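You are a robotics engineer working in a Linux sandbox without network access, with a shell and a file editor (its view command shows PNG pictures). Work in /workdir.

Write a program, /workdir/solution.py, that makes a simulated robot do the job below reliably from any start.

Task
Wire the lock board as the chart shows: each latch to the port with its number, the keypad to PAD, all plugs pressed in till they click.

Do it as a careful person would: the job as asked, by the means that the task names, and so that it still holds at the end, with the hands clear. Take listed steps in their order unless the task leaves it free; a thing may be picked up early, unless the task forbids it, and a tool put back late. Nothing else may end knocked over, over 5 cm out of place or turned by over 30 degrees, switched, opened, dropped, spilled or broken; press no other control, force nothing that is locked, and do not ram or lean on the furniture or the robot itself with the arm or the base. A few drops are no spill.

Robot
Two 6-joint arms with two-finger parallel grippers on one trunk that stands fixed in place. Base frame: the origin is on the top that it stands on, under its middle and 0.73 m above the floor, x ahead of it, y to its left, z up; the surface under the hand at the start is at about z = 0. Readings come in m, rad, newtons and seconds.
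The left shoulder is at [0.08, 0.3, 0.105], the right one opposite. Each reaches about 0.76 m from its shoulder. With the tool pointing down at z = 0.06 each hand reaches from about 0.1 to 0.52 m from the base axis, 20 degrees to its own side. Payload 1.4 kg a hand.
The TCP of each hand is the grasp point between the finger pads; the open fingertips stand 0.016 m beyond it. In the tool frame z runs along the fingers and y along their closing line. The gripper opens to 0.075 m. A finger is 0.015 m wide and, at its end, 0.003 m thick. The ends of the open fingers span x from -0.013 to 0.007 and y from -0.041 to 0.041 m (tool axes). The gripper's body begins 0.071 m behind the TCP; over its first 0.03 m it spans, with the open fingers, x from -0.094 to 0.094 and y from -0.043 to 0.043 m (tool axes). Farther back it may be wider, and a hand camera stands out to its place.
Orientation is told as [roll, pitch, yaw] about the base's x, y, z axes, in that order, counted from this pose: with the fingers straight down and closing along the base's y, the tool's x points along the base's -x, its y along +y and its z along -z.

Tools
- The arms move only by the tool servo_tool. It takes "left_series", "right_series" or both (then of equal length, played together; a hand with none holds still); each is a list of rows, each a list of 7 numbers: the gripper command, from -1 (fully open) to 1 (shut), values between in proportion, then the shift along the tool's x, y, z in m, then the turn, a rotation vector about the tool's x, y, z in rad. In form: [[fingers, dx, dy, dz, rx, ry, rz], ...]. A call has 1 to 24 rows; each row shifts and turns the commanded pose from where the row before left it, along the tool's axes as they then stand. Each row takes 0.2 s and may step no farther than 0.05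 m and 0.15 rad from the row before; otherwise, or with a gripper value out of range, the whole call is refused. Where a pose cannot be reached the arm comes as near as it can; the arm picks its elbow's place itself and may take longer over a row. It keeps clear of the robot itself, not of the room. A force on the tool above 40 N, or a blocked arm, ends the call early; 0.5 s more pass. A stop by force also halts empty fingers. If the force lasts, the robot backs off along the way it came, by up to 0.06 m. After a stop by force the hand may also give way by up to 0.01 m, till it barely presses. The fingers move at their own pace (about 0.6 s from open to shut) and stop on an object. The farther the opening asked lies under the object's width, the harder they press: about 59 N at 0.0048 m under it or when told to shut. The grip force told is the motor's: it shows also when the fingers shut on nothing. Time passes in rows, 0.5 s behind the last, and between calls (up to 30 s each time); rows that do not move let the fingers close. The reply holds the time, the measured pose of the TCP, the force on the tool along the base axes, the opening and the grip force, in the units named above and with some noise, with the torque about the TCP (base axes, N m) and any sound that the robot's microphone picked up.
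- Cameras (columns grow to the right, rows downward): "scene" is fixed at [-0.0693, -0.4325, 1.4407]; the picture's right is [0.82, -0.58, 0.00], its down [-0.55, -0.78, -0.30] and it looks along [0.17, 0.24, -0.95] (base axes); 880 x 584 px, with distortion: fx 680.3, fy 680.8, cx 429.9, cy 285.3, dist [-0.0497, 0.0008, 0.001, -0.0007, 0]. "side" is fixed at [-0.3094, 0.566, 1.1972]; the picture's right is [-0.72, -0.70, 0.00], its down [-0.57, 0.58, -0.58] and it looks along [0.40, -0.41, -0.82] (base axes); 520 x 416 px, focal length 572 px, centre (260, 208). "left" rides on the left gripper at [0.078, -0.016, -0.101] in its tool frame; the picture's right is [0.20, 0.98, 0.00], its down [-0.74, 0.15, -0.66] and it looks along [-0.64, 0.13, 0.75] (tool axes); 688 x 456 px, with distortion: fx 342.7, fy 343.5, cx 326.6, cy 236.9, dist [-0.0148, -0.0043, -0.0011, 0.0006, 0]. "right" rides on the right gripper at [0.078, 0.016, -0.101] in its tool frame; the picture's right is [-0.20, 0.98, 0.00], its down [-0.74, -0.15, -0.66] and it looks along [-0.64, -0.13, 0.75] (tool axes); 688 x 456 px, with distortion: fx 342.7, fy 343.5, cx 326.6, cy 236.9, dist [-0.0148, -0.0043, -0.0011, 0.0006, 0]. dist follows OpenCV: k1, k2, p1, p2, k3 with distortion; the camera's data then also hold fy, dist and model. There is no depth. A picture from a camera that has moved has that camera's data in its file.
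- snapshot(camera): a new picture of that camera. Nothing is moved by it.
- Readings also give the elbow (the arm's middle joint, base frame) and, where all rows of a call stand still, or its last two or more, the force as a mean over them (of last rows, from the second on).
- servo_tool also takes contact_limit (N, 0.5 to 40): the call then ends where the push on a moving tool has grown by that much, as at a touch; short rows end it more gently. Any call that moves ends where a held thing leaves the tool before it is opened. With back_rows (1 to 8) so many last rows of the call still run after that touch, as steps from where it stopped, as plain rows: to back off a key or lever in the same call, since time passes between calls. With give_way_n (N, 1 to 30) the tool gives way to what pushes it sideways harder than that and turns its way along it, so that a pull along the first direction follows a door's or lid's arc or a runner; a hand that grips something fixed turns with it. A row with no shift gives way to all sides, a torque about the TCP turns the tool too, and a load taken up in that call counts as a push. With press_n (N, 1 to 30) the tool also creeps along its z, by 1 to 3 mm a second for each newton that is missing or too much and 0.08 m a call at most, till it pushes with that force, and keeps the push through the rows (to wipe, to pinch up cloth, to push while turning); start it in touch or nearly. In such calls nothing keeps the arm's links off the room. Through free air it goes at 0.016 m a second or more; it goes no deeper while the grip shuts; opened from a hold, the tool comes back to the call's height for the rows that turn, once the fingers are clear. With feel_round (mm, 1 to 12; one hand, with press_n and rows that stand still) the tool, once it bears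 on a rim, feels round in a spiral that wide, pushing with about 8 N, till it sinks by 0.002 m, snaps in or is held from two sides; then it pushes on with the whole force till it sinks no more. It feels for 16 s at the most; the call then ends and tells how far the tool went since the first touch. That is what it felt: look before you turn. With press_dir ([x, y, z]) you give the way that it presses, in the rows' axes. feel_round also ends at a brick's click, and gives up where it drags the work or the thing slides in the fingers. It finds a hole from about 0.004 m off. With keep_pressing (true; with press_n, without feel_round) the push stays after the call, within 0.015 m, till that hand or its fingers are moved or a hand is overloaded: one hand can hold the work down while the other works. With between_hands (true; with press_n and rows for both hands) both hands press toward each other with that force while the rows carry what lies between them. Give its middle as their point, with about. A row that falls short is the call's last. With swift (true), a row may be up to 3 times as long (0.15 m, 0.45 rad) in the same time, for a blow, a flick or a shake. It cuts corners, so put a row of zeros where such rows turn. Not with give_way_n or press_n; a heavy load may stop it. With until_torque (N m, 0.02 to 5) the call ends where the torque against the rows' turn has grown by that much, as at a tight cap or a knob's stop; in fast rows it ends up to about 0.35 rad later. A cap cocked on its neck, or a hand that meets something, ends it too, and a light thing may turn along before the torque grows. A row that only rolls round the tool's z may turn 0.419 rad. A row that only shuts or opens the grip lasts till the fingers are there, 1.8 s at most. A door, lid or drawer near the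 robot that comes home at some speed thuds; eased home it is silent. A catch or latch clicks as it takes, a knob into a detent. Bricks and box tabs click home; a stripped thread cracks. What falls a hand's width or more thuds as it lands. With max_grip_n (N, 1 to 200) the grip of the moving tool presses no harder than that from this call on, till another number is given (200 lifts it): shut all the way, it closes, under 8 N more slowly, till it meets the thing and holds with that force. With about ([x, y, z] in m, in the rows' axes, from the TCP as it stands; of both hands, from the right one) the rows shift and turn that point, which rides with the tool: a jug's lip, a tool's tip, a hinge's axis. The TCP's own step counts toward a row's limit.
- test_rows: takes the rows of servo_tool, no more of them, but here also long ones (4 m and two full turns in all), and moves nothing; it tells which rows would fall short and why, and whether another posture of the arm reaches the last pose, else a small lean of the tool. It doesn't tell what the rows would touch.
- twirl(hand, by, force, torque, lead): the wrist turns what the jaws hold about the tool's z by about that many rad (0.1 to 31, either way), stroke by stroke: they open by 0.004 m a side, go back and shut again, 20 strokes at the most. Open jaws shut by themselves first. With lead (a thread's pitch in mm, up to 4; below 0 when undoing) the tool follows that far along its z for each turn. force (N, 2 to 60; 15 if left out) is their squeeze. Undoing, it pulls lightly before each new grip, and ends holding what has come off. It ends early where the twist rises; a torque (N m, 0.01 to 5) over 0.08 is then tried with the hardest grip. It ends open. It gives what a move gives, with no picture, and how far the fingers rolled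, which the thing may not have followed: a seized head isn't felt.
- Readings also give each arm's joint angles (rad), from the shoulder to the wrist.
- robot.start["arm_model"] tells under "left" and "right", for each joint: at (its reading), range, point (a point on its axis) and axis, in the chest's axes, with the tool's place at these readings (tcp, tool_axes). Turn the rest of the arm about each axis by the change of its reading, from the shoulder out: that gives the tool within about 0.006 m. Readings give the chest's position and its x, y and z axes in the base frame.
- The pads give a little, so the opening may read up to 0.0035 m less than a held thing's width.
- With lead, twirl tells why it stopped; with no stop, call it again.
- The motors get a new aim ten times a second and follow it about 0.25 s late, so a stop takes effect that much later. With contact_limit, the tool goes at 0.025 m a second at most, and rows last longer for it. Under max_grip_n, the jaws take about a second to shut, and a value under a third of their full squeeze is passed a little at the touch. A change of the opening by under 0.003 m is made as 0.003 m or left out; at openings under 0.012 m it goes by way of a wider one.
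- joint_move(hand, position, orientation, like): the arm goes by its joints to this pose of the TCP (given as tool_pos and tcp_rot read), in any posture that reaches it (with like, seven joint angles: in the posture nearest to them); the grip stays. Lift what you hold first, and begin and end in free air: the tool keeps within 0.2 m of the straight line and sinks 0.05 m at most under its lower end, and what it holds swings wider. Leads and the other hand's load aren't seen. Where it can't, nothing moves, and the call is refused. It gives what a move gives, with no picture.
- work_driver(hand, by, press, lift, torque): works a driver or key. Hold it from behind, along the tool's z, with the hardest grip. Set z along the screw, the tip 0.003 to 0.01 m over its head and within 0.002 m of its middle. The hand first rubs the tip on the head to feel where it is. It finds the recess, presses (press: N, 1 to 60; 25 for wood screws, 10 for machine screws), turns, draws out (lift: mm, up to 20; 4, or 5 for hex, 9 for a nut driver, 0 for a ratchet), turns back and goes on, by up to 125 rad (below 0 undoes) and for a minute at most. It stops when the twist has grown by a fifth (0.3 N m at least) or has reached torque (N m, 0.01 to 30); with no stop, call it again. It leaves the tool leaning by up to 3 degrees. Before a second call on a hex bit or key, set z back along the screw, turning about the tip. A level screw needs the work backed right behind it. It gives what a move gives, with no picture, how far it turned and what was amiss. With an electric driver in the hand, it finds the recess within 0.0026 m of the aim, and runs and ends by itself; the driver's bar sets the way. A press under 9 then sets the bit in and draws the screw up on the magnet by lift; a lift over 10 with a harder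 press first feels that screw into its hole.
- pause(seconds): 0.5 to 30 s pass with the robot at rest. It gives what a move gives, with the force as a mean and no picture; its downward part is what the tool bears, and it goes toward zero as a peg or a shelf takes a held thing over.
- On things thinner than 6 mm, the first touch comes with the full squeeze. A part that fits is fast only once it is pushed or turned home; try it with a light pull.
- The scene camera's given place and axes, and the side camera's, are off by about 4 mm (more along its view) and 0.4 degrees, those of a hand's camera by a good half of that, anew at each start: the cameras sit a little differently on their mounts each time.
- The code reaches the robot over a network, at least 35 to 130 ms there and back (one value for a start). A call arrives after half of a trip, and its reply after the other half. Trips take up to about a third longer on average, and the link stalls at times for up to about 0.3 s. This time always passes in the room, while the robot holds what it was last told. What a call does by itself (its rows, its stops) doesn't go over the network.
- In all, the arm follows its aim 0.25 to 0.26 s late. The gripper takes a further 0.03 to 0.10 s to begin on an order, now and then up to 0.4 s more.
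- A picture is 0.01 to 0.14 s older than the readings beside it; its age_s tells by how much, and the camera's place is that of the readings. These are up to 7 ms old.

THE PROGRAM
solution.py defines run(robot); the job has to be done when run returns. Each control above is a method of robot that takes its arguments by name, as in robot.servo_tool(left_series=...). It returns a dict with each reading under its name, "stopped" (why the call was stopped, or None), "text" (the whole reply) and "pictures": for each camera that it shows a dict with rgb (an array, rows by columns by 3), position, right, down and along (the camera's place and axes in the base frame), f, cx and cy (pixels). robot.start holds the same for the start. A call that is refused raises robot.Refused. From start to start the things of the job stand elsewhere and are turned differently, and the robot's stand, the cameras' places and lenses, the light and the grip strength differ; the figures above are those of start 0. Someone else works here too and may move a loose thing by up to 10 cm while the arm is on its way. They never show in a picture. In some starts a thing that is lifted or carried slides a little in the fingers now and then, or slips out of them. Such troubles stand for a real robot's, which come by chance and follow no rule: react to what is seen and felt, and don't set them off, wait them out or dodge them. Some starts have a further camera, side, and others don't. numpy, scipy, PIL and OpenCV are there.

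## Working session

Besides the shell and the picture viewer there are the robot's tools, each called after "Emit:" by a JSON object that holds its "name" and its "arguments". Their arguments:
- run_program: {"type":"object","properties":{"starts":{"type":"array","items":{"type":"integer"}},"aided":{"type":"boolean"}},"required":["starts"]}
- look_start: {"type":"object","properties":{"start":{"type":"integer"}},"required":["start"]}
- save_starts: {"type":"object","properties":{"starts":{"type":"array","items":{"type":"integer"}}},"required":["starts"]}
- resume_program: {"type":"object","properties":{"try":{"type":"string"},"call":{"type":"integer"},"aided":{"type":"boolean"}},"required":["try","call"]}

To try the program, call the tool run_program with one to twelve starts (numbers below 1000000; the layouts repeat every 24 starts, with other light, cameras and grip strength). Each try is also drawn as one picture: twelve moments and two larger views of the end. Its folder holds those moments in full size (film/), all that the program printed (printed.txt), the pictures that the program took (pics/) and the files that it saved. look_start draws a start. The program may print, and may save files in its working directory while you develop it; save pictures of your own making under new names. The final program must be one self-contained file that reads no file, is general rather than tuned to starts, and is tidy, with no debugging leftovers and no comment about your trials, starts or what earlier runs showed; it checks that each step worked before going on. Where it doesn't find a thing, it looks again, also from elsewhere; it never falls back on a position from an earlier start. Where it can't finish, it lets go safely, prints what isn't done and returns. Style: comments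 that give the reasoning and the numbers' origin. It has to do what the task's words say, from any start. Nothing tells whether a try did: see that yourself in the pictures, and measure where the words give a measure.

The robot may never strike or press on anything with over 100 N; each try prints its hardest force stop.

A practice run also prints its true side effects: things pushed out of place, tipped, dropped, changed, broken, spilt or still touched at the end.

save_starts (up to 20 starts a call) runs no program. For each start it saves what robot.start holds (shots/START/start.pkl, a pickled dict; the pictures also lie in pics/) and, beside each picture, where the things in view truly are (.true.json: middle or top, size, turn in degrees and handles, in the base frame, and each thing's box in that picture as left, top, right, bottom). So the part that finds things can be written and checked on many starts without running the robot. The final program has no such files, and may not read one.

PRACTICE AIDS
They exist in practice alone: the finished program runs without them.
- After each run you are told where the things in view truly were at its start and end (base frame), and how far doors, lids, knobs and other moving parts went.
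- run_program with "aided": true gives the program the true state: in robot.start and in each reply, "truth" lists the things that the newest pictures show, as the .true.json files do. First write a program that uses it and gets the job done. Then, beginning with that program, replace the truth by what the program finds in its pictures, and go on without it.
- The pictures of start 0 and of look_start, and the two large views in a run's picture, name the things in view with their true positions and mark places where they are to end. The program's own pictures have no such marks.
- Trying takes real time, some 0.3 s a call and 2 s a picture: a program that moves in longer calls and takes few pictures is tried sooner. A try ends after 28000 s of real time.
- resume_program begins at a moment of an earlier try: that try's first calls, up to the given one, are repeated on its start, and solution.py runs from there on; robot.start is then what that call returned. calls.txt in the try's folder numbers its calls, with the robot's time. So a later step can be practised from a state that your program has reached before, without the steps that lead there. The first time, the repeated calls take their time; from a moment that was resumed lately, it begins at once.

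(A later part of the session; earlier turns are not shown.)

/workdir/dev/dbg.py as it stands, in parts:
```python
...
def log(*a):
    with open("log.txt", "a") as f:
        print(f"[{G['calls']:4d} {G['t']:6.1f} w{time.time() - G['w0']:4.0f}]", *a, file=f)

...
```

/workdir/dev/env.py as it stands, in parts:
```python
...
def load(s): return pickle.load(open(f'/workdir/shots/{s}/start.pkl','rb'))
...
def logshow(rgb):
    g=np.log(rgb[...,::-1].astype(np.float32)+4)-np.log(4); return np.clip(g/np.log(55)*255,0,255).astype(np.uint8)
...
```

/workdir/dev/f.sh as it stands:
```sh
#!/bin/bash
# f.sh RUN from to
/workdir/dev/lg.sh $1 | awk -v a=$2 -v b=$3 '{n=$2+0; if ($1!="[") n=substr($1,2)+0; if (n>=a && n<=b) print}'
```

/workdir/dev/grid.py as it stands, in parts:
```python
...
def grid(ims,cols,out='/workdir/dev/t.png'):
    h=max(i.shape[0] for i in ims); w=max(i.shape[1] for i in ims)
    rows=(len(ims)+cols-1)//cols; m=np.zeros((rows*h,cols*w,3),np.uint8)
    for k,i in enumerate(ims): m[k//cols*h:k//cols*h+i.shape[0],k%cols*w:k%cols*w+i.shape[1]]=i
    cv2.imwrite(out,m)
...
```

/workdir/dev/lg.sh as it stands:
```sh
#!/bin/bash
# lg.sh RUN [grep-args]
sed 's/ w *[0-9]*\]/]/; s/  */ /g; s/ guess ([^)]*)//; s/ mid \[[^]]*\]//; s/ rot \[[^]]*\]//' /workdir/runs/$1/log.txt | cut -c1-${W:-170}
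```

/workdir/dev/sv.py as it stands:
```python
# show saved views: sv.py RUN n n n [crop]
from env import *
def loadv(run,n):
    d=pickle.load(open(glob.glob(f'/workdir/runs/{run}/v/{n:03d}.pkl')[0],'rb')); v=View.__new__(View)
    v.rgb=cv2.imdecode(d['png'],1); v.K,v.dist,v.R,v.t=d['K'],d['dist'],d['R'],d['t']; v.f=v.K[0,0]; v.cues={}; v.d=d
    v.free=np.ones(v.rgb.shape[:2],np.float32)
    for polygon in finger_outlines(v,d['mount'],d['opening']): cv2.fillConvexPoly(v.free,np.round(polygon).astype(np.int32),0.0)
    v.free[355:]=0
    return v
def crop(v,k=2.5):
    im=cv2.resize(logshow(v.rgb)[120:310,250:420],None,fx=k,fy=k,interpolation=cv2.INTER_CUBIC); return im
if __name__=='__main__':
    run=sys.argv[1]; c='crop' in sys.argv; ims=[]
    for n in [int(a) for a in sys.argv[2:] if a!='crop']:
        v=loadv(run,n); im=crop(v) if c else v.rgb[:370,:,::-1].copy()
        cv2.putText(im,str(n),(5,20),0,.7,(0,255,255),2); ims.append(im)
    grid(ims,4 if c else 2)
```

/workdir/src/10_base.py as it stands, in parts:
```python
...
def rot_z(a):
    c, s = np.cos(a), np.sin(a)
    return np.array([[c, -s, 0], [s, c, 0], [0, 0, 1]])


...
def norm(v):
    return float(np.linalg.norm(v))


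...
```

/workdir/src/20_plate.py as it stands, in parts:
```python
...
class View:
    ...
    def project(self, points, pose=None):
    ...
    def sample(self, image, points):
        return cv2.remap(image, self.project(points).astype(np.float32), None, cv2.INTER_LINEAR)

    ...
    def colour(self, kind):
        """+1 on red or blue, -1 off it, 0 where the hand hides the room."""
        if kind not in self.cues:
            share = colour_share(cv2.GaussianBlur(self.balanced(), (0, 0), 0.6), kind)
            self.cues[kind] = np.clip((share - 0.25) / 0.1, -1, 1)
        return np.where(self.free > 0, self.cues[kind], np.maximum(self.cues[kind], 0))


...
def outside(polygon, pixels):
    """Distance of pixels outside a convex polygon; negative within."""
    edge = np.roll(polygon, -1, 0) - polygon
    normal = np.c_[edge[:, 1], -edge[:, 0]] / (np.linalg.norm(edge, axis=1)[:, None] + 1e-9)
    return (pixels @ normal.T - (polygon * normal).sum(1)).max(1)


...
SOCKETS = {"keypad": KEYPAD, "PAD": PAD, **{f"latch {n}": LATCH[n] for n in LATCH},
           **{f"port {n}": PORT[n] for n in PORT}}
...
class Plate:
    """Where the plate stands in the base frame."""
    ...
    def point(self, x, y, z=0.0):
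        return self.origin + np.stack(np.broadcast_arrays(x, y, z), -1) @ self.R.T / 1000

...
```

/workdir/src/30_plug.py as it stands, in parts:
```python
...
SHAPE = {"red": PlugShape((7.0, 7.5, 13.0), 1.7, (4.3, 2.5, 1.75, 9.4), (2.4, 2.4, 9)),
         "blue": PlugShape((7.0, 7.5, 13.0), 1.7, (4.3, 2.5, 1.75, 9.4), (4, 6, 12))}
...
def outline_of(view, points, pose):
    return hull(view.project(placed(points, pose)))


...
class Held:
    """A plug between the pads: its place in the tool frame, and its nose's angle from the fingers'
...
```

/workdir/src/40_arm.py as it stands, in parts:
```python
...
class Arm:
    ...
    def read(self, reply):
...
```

```bash
cd /workdir; W=170 dev/f.sh 050_start2039 714 783 | grep -v "rise [lkP]\|rise port [12456]" | head -70; cd dev; grep -n "^\[ *\(70[0]\|718\|73[04]\|738\|1025\|1048\|1107\) .* v[0-9]" ../runs/050_start2039/log.txt | cut -c1-60
```

```text
[ 714 1245.0] === CONNECT press port 3
[ 714 1245.0] best of 1: 1.4 r[-42. 28. 31.] hd0 tl0 y0.0 q1.00 left [-45.2 29.8 39.9] f150 t-15 r0
[ 716 1247.7] v192 left [-56.3 38.3 91. ] f150 t-15 r0 marks 9 d[ 0.3 -0.8 0.5] 
[ 716 1247.7] track r[-42. 28. 31.] hd0 tl0 y0.0 q1.00 
[ 716 1247.7] grasp 1.3 [-45.2 29.8 39.9] f150 t-15 r0 (x-1.3 y0.0 z9.5 a15) 0.032
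[ 718 1249.4] v193 left [-49.5 33.6 56.8] f150 t-15 r0 marks 6 d[0.5 1.5 0.2] 
[ 718 1249.4] track r[-42. 28. 31.] hd0 tl0 y0.0 q1.00 
[ 719 1250.9] settled off [-1. 1.2 -1. ]
[ 724 1258.0] bear [ -0. -0. -18.] aim [-42. 28. 9.] got [-44.1 30.4 5.8] F [ 1. -1.8 15.9]
[ 728 1262.7] === CONNECT inspect
[ 730 1264.3] v194 left [-150.6 -31.6 146.2] f120 t-14 r0 marks 16 d[0.1 0.2 0.1] 
[ 730 1264.3] rise port 3: 1.83 w6.8 []
[ 732 1267.3] v195 left [-216.5 -98.5 145.5] f179 t-15 r1 marks 17 d[ 0.1 0.5 -0.1] 
[ 734 1269.8] v196 left [-98.9 -37.4 159. ] f-150 t-30 r1 marks 9 d[-1.4 -0.7 0.2] 
[ 734 1269.8] rise port 3: 2.18 w6.9 []
[ 734 1269.8] RAISED {'port 3': np.float64(1.9)}
[ 734 1269.8] === CONNECT press port 3
[ 734 1269.8] best of 1: 5.4 r[-42. 28. 31.] hd0 tl0 y0.0 q1.00 left [-45.2 29.8 39.9] f150 t-15 r0
[ 736 1273.0] v197 left [-55. 37.1 90.8] f150 t-15 r0 marks 10 d[ 0.3 -0.8 0.6] 
[ 736 1273.0] track r[-42. 28. 31.] hd0 tl0 y0.0 q1.00 
[ 736 1273.0] grasp 1.3 [-45.2 29.8 39.9] f150 t-15 r0 (x-1.3 y0.0 z9.5 a15) 0.032
[ 738 1274.8] v198 left [-48. 33.9 55.7] f150 t-15 r-0 marks 7 d[0.1 1.3 0.2] 
[ 738 1274.8] track r[-42. 28. 31.] hd0 tl0 y0.0 q1.00 
[ 739 1276.2] settled off [-0.3 0.5 -1.3]
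[ 744 1282.9] !! servo_tool heard pop stopped None
[ 744 1282.9] bear [ 0. 0. 10.] aim [-42. 28. 21.] got [-25.6 28.5 40.7] F [-0.6 0.6 -2.7]
[ 746 1283.7] v199 left [-31.2 29.6 90.5] f150 t-19 r2 marks 8 d[-0.2 -1.1 -0.3] 
[ 746 1283.7] held (x-3.9 y-0.2 z6.4 a17 n) q0.73 span 13.9 tip [-25.2 27. 63.8] 
[ 746 1283.7] cp source [-42. 28. 31.]
[ 746 1283.7] INSERT port 3 (x-3.9 y-0.2 z6.4 a17 n) facing 150
[ 748 1285.0] v200 left [-49.1 26.5 75.1] f150 t-17 r0 marks 7 d[ 0.1 1.7 -0.2] 
[ 748 1285.0] held (x-3.5 y-0.2 z5.9 a19 n) q0.69 span 13.9 tip [-45.3 24.2 48.6] 
[ 749 1288.2] land [-46.7 22.4 16.3] F [-4.5 -0.2 7.2]
[ 750 1288.2] v201 left [-50.4 23.7 44. ] f150 t-18 r1 marks 8 d[ 0.7 -1.2 1.2] TIP [-45.9 21.2 17.5]
[ 750 1288.2] held (x-3.5 y0.0 z5.6 a19 n) q0.71 span 14.0 tip [-46.3 21.6 17.8] 
[ 750 1288.2] GAUGED (x-3.4 y0.0 z5.3 a19 n) tip [-46.4 21.7 18. ]
[ 751 1291.4] land [-41.6 24.6 17.6] F [-1.9 1.1 9.2]
[ 752 1291.4] v202 left [-46. 28.4 43.7] f150 t-20 r-1 marks 9 d[-0. 0.9 0.2] TIP [-41.6 25.5 17.9]
[ 753 1294.5] land [-40.5 30.7 18.3] F [2. 0.8 8.1]
[ 754 1294.5] v203 left [-44.8 33.4 44. ] f150 t-19 r1 marks 8 d[ 0.2 0.5 -0.3] TIP [-40.4 31.3 18.1]
[ 755 1297.5] land [-42.5 28.6 15.7] F [0.1 0.5 5.8]
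[ 756 1297.5] v204 left [-46.9 30.6 41.5] f150 t-19 r0 marks 9 d[-0.2 -0.3 -0.1] TIP [-42.6 28.4 15.6]
[ 757 1299.6] bear [ -0. -0. -18.] aim [-42. 28. 9.] got [-44.4 30.3 6.5] F [-2.8 -1.9 19.7]
[ 758 1301.3] bear [ -0. -0. -26.] aim [-42. 28. 9.] got [-46.5 29.5 6.3] F [ 0. 0.1 25.7]
[ 763 1305.7] v205 left [-41.5 39.2 73.8] f150 t-19 r0 marks 6 d[-0.1 -1.2 0.5] 
[ 763 1305.7] held (x-3.4 y-0.1 z5.7 a17 n) q0.68 span 14.0 tip [-36.7 36.4 47.5] 
[ 764 1308.9] land [-37. 37.8 17. ] F [ 2.5 1.7 10.6]
[ 765 1308.9] v206 left [-40.5 41.7 44.2] f150 t-17 r0 marks 6 d[0.6 1.7 0.7] TIP [-36.4 39.4 17.7]
[ 765 1308.9] held (x-3.6 y-0.0 z5.9 a20 n) q0.45 span 14.0 tip [-37. 39.9 17.6] 
[ 765 1308.9] GAUGED (x-3.3 y-0.1 z5.4 a17 n) tip [-36.6 39.5 18. ]
[ 766 1312.0] land [-42.3 27.8 15.9] F [1.3 0.5 6.9]
[ 767 1312.0] v207 left [-46.2 30.5 41.6] f150 t-18 r-0 marks 9 d[ 0.3 0.1 -0.5] TIP [-41.9 27.9 15.4]
[ 768 1314.1] bear [ -0. -0. -18.] aim [-42. 28. 9.] got [-43. 29.3 8.4] F [-4.2 -0.1 20.8]
[ 769 1315.9] bear [ -0. -0. -26.] aim [-42. 28. 9.] got [-45.9 29.7 4.8] F [-0.2 -0.2 23.7]
[ 774 1320.4] v208 left [-50.5 23.3 73.7] f150 t-17 r0 marks 8 d[-0.1 0. 0.2] 
[ 774 1320.4] held (x-3.3 y-0.1 z5.6 a17 n) q0.69 span 13.9 tip [-46.2 20.7 47.3] 
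[ 775 1323.6] land [-46.8 21.2 17.1] F [0.3 0.4 9.4]
[ 776 1323.6] v209 left [-50.2 24. 44. ] f150 t-17 r0 marks 8 d[0.7 0.5 0.5] TIP [-46.1 21.7 17.6]
[ 776 1323.6] held (x-3.1 y-0.1 z5.4 a16 n) q0.66 span 13.9 tip [-45.8 21.5 17.8] 
[ 776 1323.6] GAUGED (x-3.0 y-0.2 z5.1 a16 n) tip [-46. 21.6 18. ]
[ 777 1326.8] land [-41.7 27.9 15.6] F [0.2 0.7 7.3]
[ 778 1326.8] v210 left [-45.3 30.1 42. ] f150 t-16 r-0 marks 7 d[ 0. -0.1 0.3] TIP [-41.6 27.8 15.9]
[ 779 1328.8] bear [ -0. -0. -18.] aim [-42. 28. 9.] got [-43. 28.8 8.9] F [-3. -0.6 21.1]
[ 780 1330.6] bear [ -0. -0. -26.] aim [-42. 28. 9.] got [-46.2 29.2 4.6] F [-1.5 0.6 25.5]
[ 783 1333.9] RECOVER <run_path>.Setback: the plug does not click into port 3
862:[ 700 1228.3 w2155]   v189 left [-98.6  -5.6 160. ] f-15
889:[ 718 1249.4 w2195]   v193 left [-49.5  33.6  56.8] f150
894:[ 730 1264.3 w2218]   v194 left [-150.6  -31.6  146.2] f
919:[ 734 1269.8 w2224]   v196 left [-98.9 -37.4 159. ] f-15
937:[ 738 1274.8 w2231]   v198 left [-48.   33.9  55.7] f150
1298:[1025 1681.5 w2912]   v277 left [-49.8  32.2  54.1] f15
1357:[1048 1713.6 w2960]   v283 left [-67.6  65.7 145.3] f12
1513:[1107 1790.9 w3071]   v301 left [-134.2  122.   149.5] 
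```

```bash
cd /workdir/dev; cat > z2.py <<'EOF'
# z2.py RUN x y (plate mm) n n ...: zoom on a plate point
from sv import *
run=sys.argv[1]; x,y=float(sys.argv[2]),float(sys.argv[3]); ims=[]
for n in map(int,sys.argv[4:]):
    v=loadv(run,n); o,yaw=v.d['plate']; p=o+rot_z(yaw)@[x/1000,y/1000,0.008]
    c=v.project(p[None])[0]; r=max(30,int(0.035*v.f/norm(p-v.t)))
    M=np.float32([[170/r,0,170-170/r*c[0]],[0,170/r,170-170/r*c[1]]])
    im=cv2.warpAffine(logshow(v.rgb),M,(340,340),flags=cv2.INTER_CUBIC); cv2.putText(im,str(n),(5,20),0,.7,(0,255,255),2); ims.append(im)
grid(ims,4)
EOF
python3 z2.py 050_start2039 -42 28 189 193 198 199 200 205 208 277 283 299 300 301
```

```text
(no output)
```

View /workdir/dev/t.png

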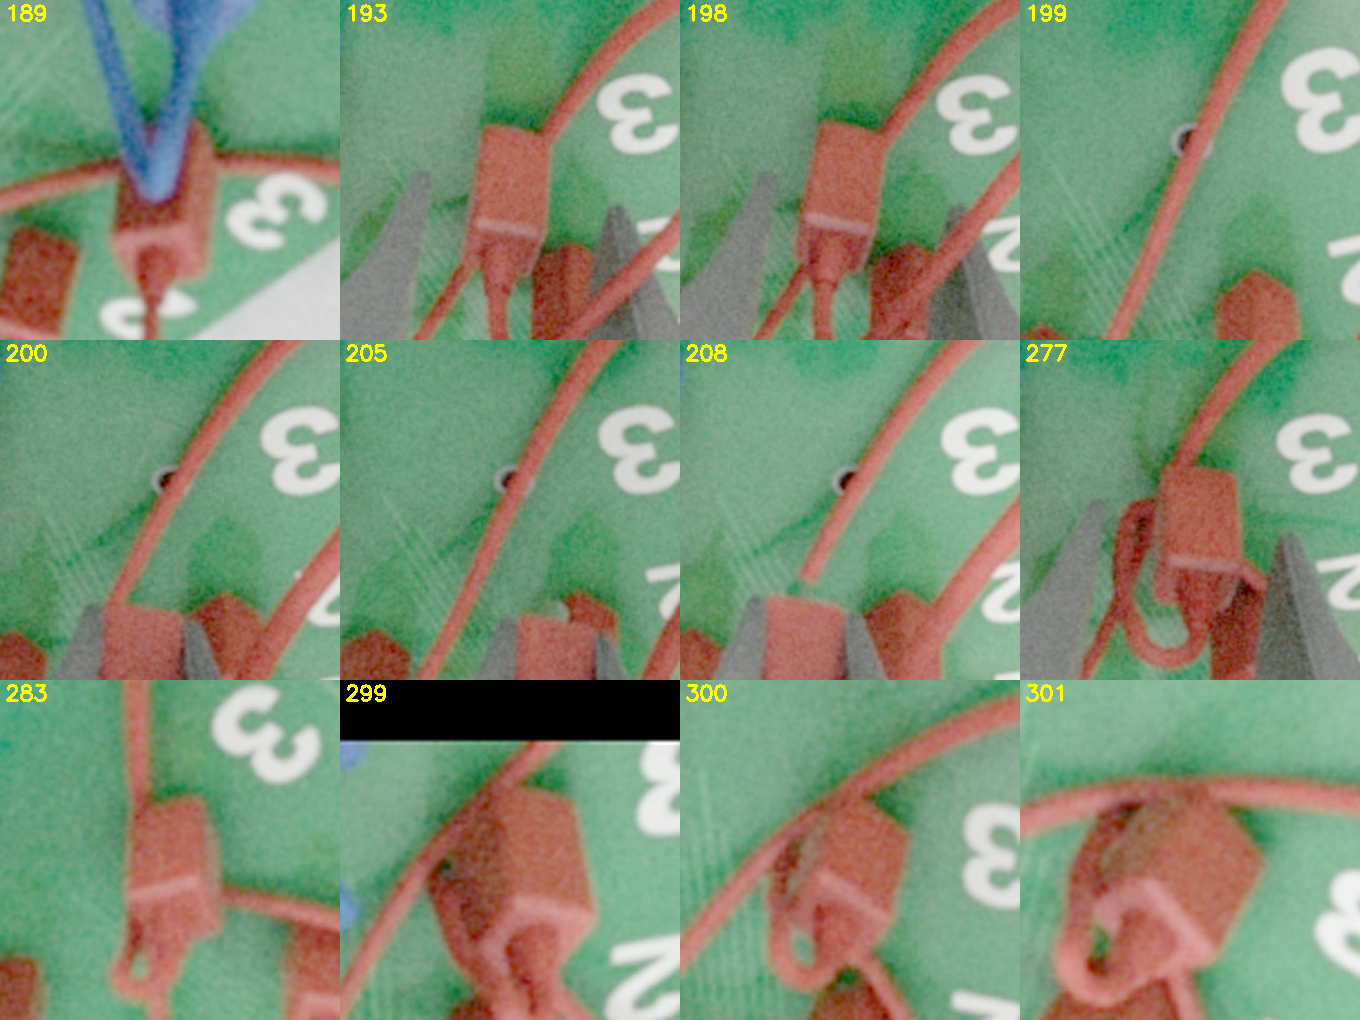

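```bash
cd /workdir/dev; grep -n "def colour" -A14 ../src/20_plate.py; grep -n "def sample" -A8 ../src/20_plate.py; grep -n "def shows" -A6 ../src/20_plate.py; grep -n "class Plate" -A25 ../src/20_plate.py; cat > over.py <<'EOF'
from sv import *
import re
out=[]
for f in sorted(sum([glob.glob(f'/workdir/runs/{a}*/log.txt') for a in sys.argv[1:]],[])):
    run=f.split('/')[3]; txt=open(f).read()
    for m in re.finditer(r'INSERT (\w+ ?\d?) \(x.*\n(?:.*\n){0,3}?.* v(\d+) .*\n.*held \(x(\S+) y(\S+) z(\S+) a(-?\d+)( n)?\)',txt):
        s=m[1].strip(); n=int(m[2])
        if s not in SOCKETS: continue
        v=loadv(run,n); o,yaw=v.d['plate']; pl=Plate(o,yaw); hx,hy=SOCKETS[s]
        kind='blue' if s in('PAD','keypad') else 'red'
        h=Held(kind,not m[7],np.array([float(m[3]),float(m[4]),float(m[5])])/1000,Rd(int(m[6])))
        gx,gy=np.mgrid[-9:9.1,-9:9.1]; k=np.hypot(gx,gy)<=9; gx,gy=gx[k],gy[k]
        P=pl.point(hx+gx,hy+gy,np.full(len(gx),2.0))
        hv=copy.copy(v); hv.R,hv.t=v.d['mount']
        poly=outline_of(hv,np.vstack([SHAPE[kind].body,SHAPE[kind].nose]),h.pose)
        clear=outside(poly,v.project(P))>3
        c=(np.maximum(v.sample(v.colour('red'),P),v.sample(v.colour('blue'),P))>0.3)&clear
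        dep=cv2.distanceTransform((np.maximum(v.colour('red'),v.colour('blue'))>0.2).astype(np.uint8),cv2.DIST_L2,5)
        th=(v.sample(dep,P)*clear).max()*norm(P[0]-v.t)/v.f*2000
        out.append((run,s,n,int(c.sum()),int(clear.sum()),th,np.hypot(gx,gy)[c].min() if c.any() else 99))
pickle.dump(out,open('over.pkl','wb'))
pos=[r for r in out if r[3]>=12]
print(len(out),len(pos),'clear<200:',sum(r[4]<200 for r in out))
for r in sorted(pos,key=lambda r:r[5]): print(*r[:5],'%.1f %.1f'%r[5:])
EOF
python3 over.py 044 050
```

```text
63:    def colour(self, kind):
64-        """+1 on red or blue, -1 off it, 0 where the hand hides the room."""
65-        if kind not in self.cues:
66-            share = colour_share(cv2.GaussianBlur(self.balanced(), (0, 0), 0.6), kind)
67-            self.cues[kind] = np.clip((share - 0.25) / 0.1, -1, 1)
68-        return np.where(self.free > 0, self.cues[kind], np.maximum(self.cues[kind], 0))
69-
70-
71:def colour_share(rgb, kind):
72-    """How red or blue a colour is, whatever the light; the last terms cancel yellow and teal."""
73-    r, g, b = np.moveaxis(rgb, -1, 0)
74-    if kind == "red":
75-        return (r - g - np.maximum(g - b - 4, 0)) / (r + 7)
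76-    return 1.6 * (b - g - 0.5 * np.maximum(2 * g - r - b, 0)) / (b + 7)
77-
78-
79-def hull(pixels):
80-    return cv2.convexHull(pixels.astype(np.float32), clockwise=False)[:, 0].astype(float)
81-
82-
83-def outside(polygon, pixels):
84-    """Distance of pixels outside a convex polygon; negative within."""
85-    edge = np.roll(polygon, -1, 0) - polygon
40:    def sample(self, image, points):
41-        return cv2.remap(image, self.project(points).astype(np.float32), None, cv2.INTER_LINEAR)
42-
43-    def free_at(self, pixels):
44-        return map_coordinates(self.free, [pixels[:, 1], pixels[:, 0]], order=0) > 0.5
45-
46-    def shows(self, points):
47-        return self.free_at(self.project(np.reshape(points, (-1, 3))))
48-
46:    def shows(self, points):
47-        return self.free_at(self.project(np.reshape(points, (-1, 3))))
48-
49-    def balanced(self):
50-        """The picture without its colour cast: bench and plate, which fill most of it, are grey."""
51-        if "grey" not in self.cues:
52-            image = cv2.GaussianBlur(self.rgb.astype(np.float32), (0, 0), 0.6)
236:class Plate:
237-    """Where the plate stands in the base frame."""
238-
239-    def __init__(self, x, y, yaw):
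240-        self.origin, self.yaw, self.R = np.array([x, y, TOP]), yaw, rot_z(yaw)
241-
242-    def point(self, x, y, z=0.0):
243-        return self.origin + np.stack(np.broadcast_arrays(x, y, z), -1) @ self.R.T / 1000
244-
245-    def local(self, points):
246-        return (points - self.origin) @ self.R * 1000
247-
248-    def marks_in(self, view, reach):
249-        """The landmarks found within `reach` mm of where they are expected: points and pixels."""
250-        grey = view.rgb[..., 1].astype(np.float32)
251-        leads = np.maximum(view.colour("red"), view.colour("blue")) > 0.2
252-        free = view.free * (1 - cv2.dilate(leads.astype(np.float32), np.ones((5, 5))))
253-        points, pixels = [], []
254-        for x, y, a, b in MARKS:
255-            if not view.shows(self.point(x, y))[0]:
256-                continue
257-            i, j, a, b, n = (round(v / MAP_STEP) for v in (MAP_X - x, MAP_Y - y, a, b, reach))
258-            rows, cols = np.mgrid[i - a - n:i + a + n + 1, j - b - n:j + b + n + 1]
259-            grid = self.point(MAP_X - rows * MAP_STEP, MAP_Y - cols * MAP_STEP)
260-            mask = (view.sample(free, grid) > 0.99).astype(np.float32)
261-            di, dj, score = peak(masked_match(view.sample(grey, grid), mask,Traceback (most recent call last):
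  File "/workdir/dev/over.py", line 9, in <module>
    v=loadv(run,n); o,yaw=v.d['plate']; pl=Plate(o,yaw); hx,hy=SOCKETS[s]
                                           ~~~~~^^^^^^^
TypeError: Plate.__init__() missing 1 required positional argument: 'yaw'
```

```bash
cd /workdir/dev; sed -i 's/Plate(o,yaw)/Plate(o[0],o[1],yaw)/; s/P=pl.point(hx+gx,hy+gy,np.full(len(gx),2.0))/P=pl.point(hx+gx,hy+gy,2.0)/; s/v.sample(v.colour(.red.),P),v.sample(v.colour(.blue.),P))>0.3)/v.sample(v.colour("red"),P[None]),v.sample(v.colour("blue"),P[None]))[0]>0.3)/; s/v.sample(dep,P)/v.sample(dep,P[None])[0]/' over.py; python3 over.py 044 050
```

```text
415 74 clear<200: 0
050_start2040 port 1 191 14 253 1.7 8.1
050_start2045 port 3 191 16 253 2.4 2.0
044_start110 latch 3 322 31 253 3.8 5.4
050_start2047 PAD 23 33 253 3.9 5.8
044_start113 latch 5 202 40 253 4.1 5.4
044_start117 latch 3 230 115 253 4.1 0.0
044_start108 latch 4 72 37 253 4.2 5.0
044_start110 port 5 452 34 253 4.3 5.7
044_start113 latch 5 238 76 253 4.6 2.2
050_start2047 port 4 225 65 253 4.6 0.0
050_start117 latch 4 66 58 253 4.6 3.6
050_start2047 latch 4 92 19 230 4.6 7.1
050_start2040 port 3 164 83 253 4.7 0.0
044_start113 port 1 170 17 253 4.7 7.1
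050_start105 PAD 24 74 253 4.8 1.0
050_start2047 port 5 159 70 253 4.8 0.0
050_start2047 port 1 208 45 253 4.8 5.1
044_start108 port 5 185 19 253 4.8 6.4
044_start117 port 5 443 64 253 4.8 2.8
050_start2039 port 3 264 92 253 4.8 0.0
044_start110 port 5 379 67 253 4.8 0.0
050_start113 port 5 395 51 253 4.8 5.0
044_start117 port 5 475 54 253 5.0 3.2
050_start2039 port 3 200 73 253 5.0 0.0
050_start2039 port 1 295 83 253 5.0 1.0
050_start113 port 5 136 74 253 5.0 5.8
044_start117 port 5 449 62 253 5.1 2.2
044_start111 port 5 187 62 253 5.1 2.0
044_start105 port 4 102 74 253 5.2 4.0
050_start2040 port 4 85 97 253 5.2 0.0
044_start117 port 5 431 59 253 5.2 3.2
050_start2039 port 3 250 73 253 5.3 0.0
050_start113 latch 1 329 93 253 5.3 0.0
044_start105 latch 1 252 87 253 5.3 0.0
050_start2028 port 1 203 50 253 5.3 4.5
044_start117 latch 5 204 107 253 5.3 0.0
050_start113 PAD 23 82 253 5.4 0.0
044_start117 latch 5 181 62 253 5.5 4.0
044_start106 port 4 82 107 253 5.5 0.0
044_start119 latch 6 103 99 253 5.5 1.0
050_start2039 port 3 228 70 253 5.6 0.0
044_start117 port 5 415 93 253 5.6 0.0
050_start2045 port 1 231 22 253 5.7 6.3
044_start105 port 1 205 27 253 5.8 6.3
050_start2028 port 5 125 70 253 5.8 3.0
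050_start2039 port 3 150 129 253 5.8 0.0
044_start119 latch 3 182 87 253 5.9 0.0
044_start110 latch 1 408 114 253 6.0 0.0
044_start113 keypad 351 37 253 6.1 6.0
044_start99 port 3 153 78 253 6.2 3.0
050_start2003 port 5 142 66 253 6.3 4.0
044_start117 latch 5 159 127 253 6.4 0.0
044_start106 port 6 114 75 253 6.4 2.8
044_start106 port 5 193 34 253 6.6 5.8
050_start2003 port 6 107 45 253 7.0 5.0
044_start105 latch 1 222 122 253 7.1 0.0
044_start100 port 4 79 51 253 7.1 4.2
044_start111 port 4 74 114 253 7.7 0.0
050_start110 port 3 164 73 253 7.8 1.0
044_start119 port 3 194 115 253 7.9 4.0
044_start119 port 6 138 107 253 8.8 0.0
050_start2040 PAD 22 170 253 8.9 0.0
044_start117 port 3 280 92 253 9.1 1.4
050_start117 port 1 185 115 253 10.4 4.0
050_start113 port 5 183 160 253 10.6 0.0
044_start108 port 5 266 103 253 10.7 0.0
044_start100 port 3 172 162 253 10.7 0.0
044_start105 port 6 126 154 253 11.2 0.0
050_start2029 keypad 12 161 253 12.3 0.0
044_start110 port 6 202 193 253 14.4 0.0
050_start2039 port 6 89 202 253 15.1 0.0
044_start109 port 5 181 243 253 20.1 0.0
044_start117 latch 5 347 135 235 20.9 0.0
044_start117 latch 5 290 252 253 21.0 0.0
```

```bash
cd /workdir/dev; cat > over2.py <<'EOF'
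from sv import *
out=pickle.load(open('over.pkl','rb')); ims=[]
for run,s,n,c,cl,th,d in sorted([r for r in out if r[3]>=40 and r[5]<6.5],key=lambda r:r[5]):
    v=loadv(run,n); o,yaw=v.d['plate']; x,y=SOCKETS[s]; p=o+rot_z(yaw)@[x/1000,y/1000,0.002]
    c=v.project(p[None])[0]; r=int(0.04*v.f/norm(p-v.t)); H=96
    M=np.float32([[H/r,0,H-H/r*c[0]],[0,H/r,H-H/r*c[1]]])
    im=cv2.warpAffine(logshow(v.rgb),M,(2*H,2*H),flags=cv2.INTER_CUBIC); cv2.circle(im,(H,H),int(H*9/40),(255,255,0),1)
    cv2.putText(im,f'{run[1:3]}/{run[9:]} {n} {s[0]}{s[-1]} {th:.1f}',(2,14),0,.45,(0,0,0),2); ims.append(im)
grid(ims[:42],7); print(len(ims))
EOF
python3 over2.py
```

```text
41
```

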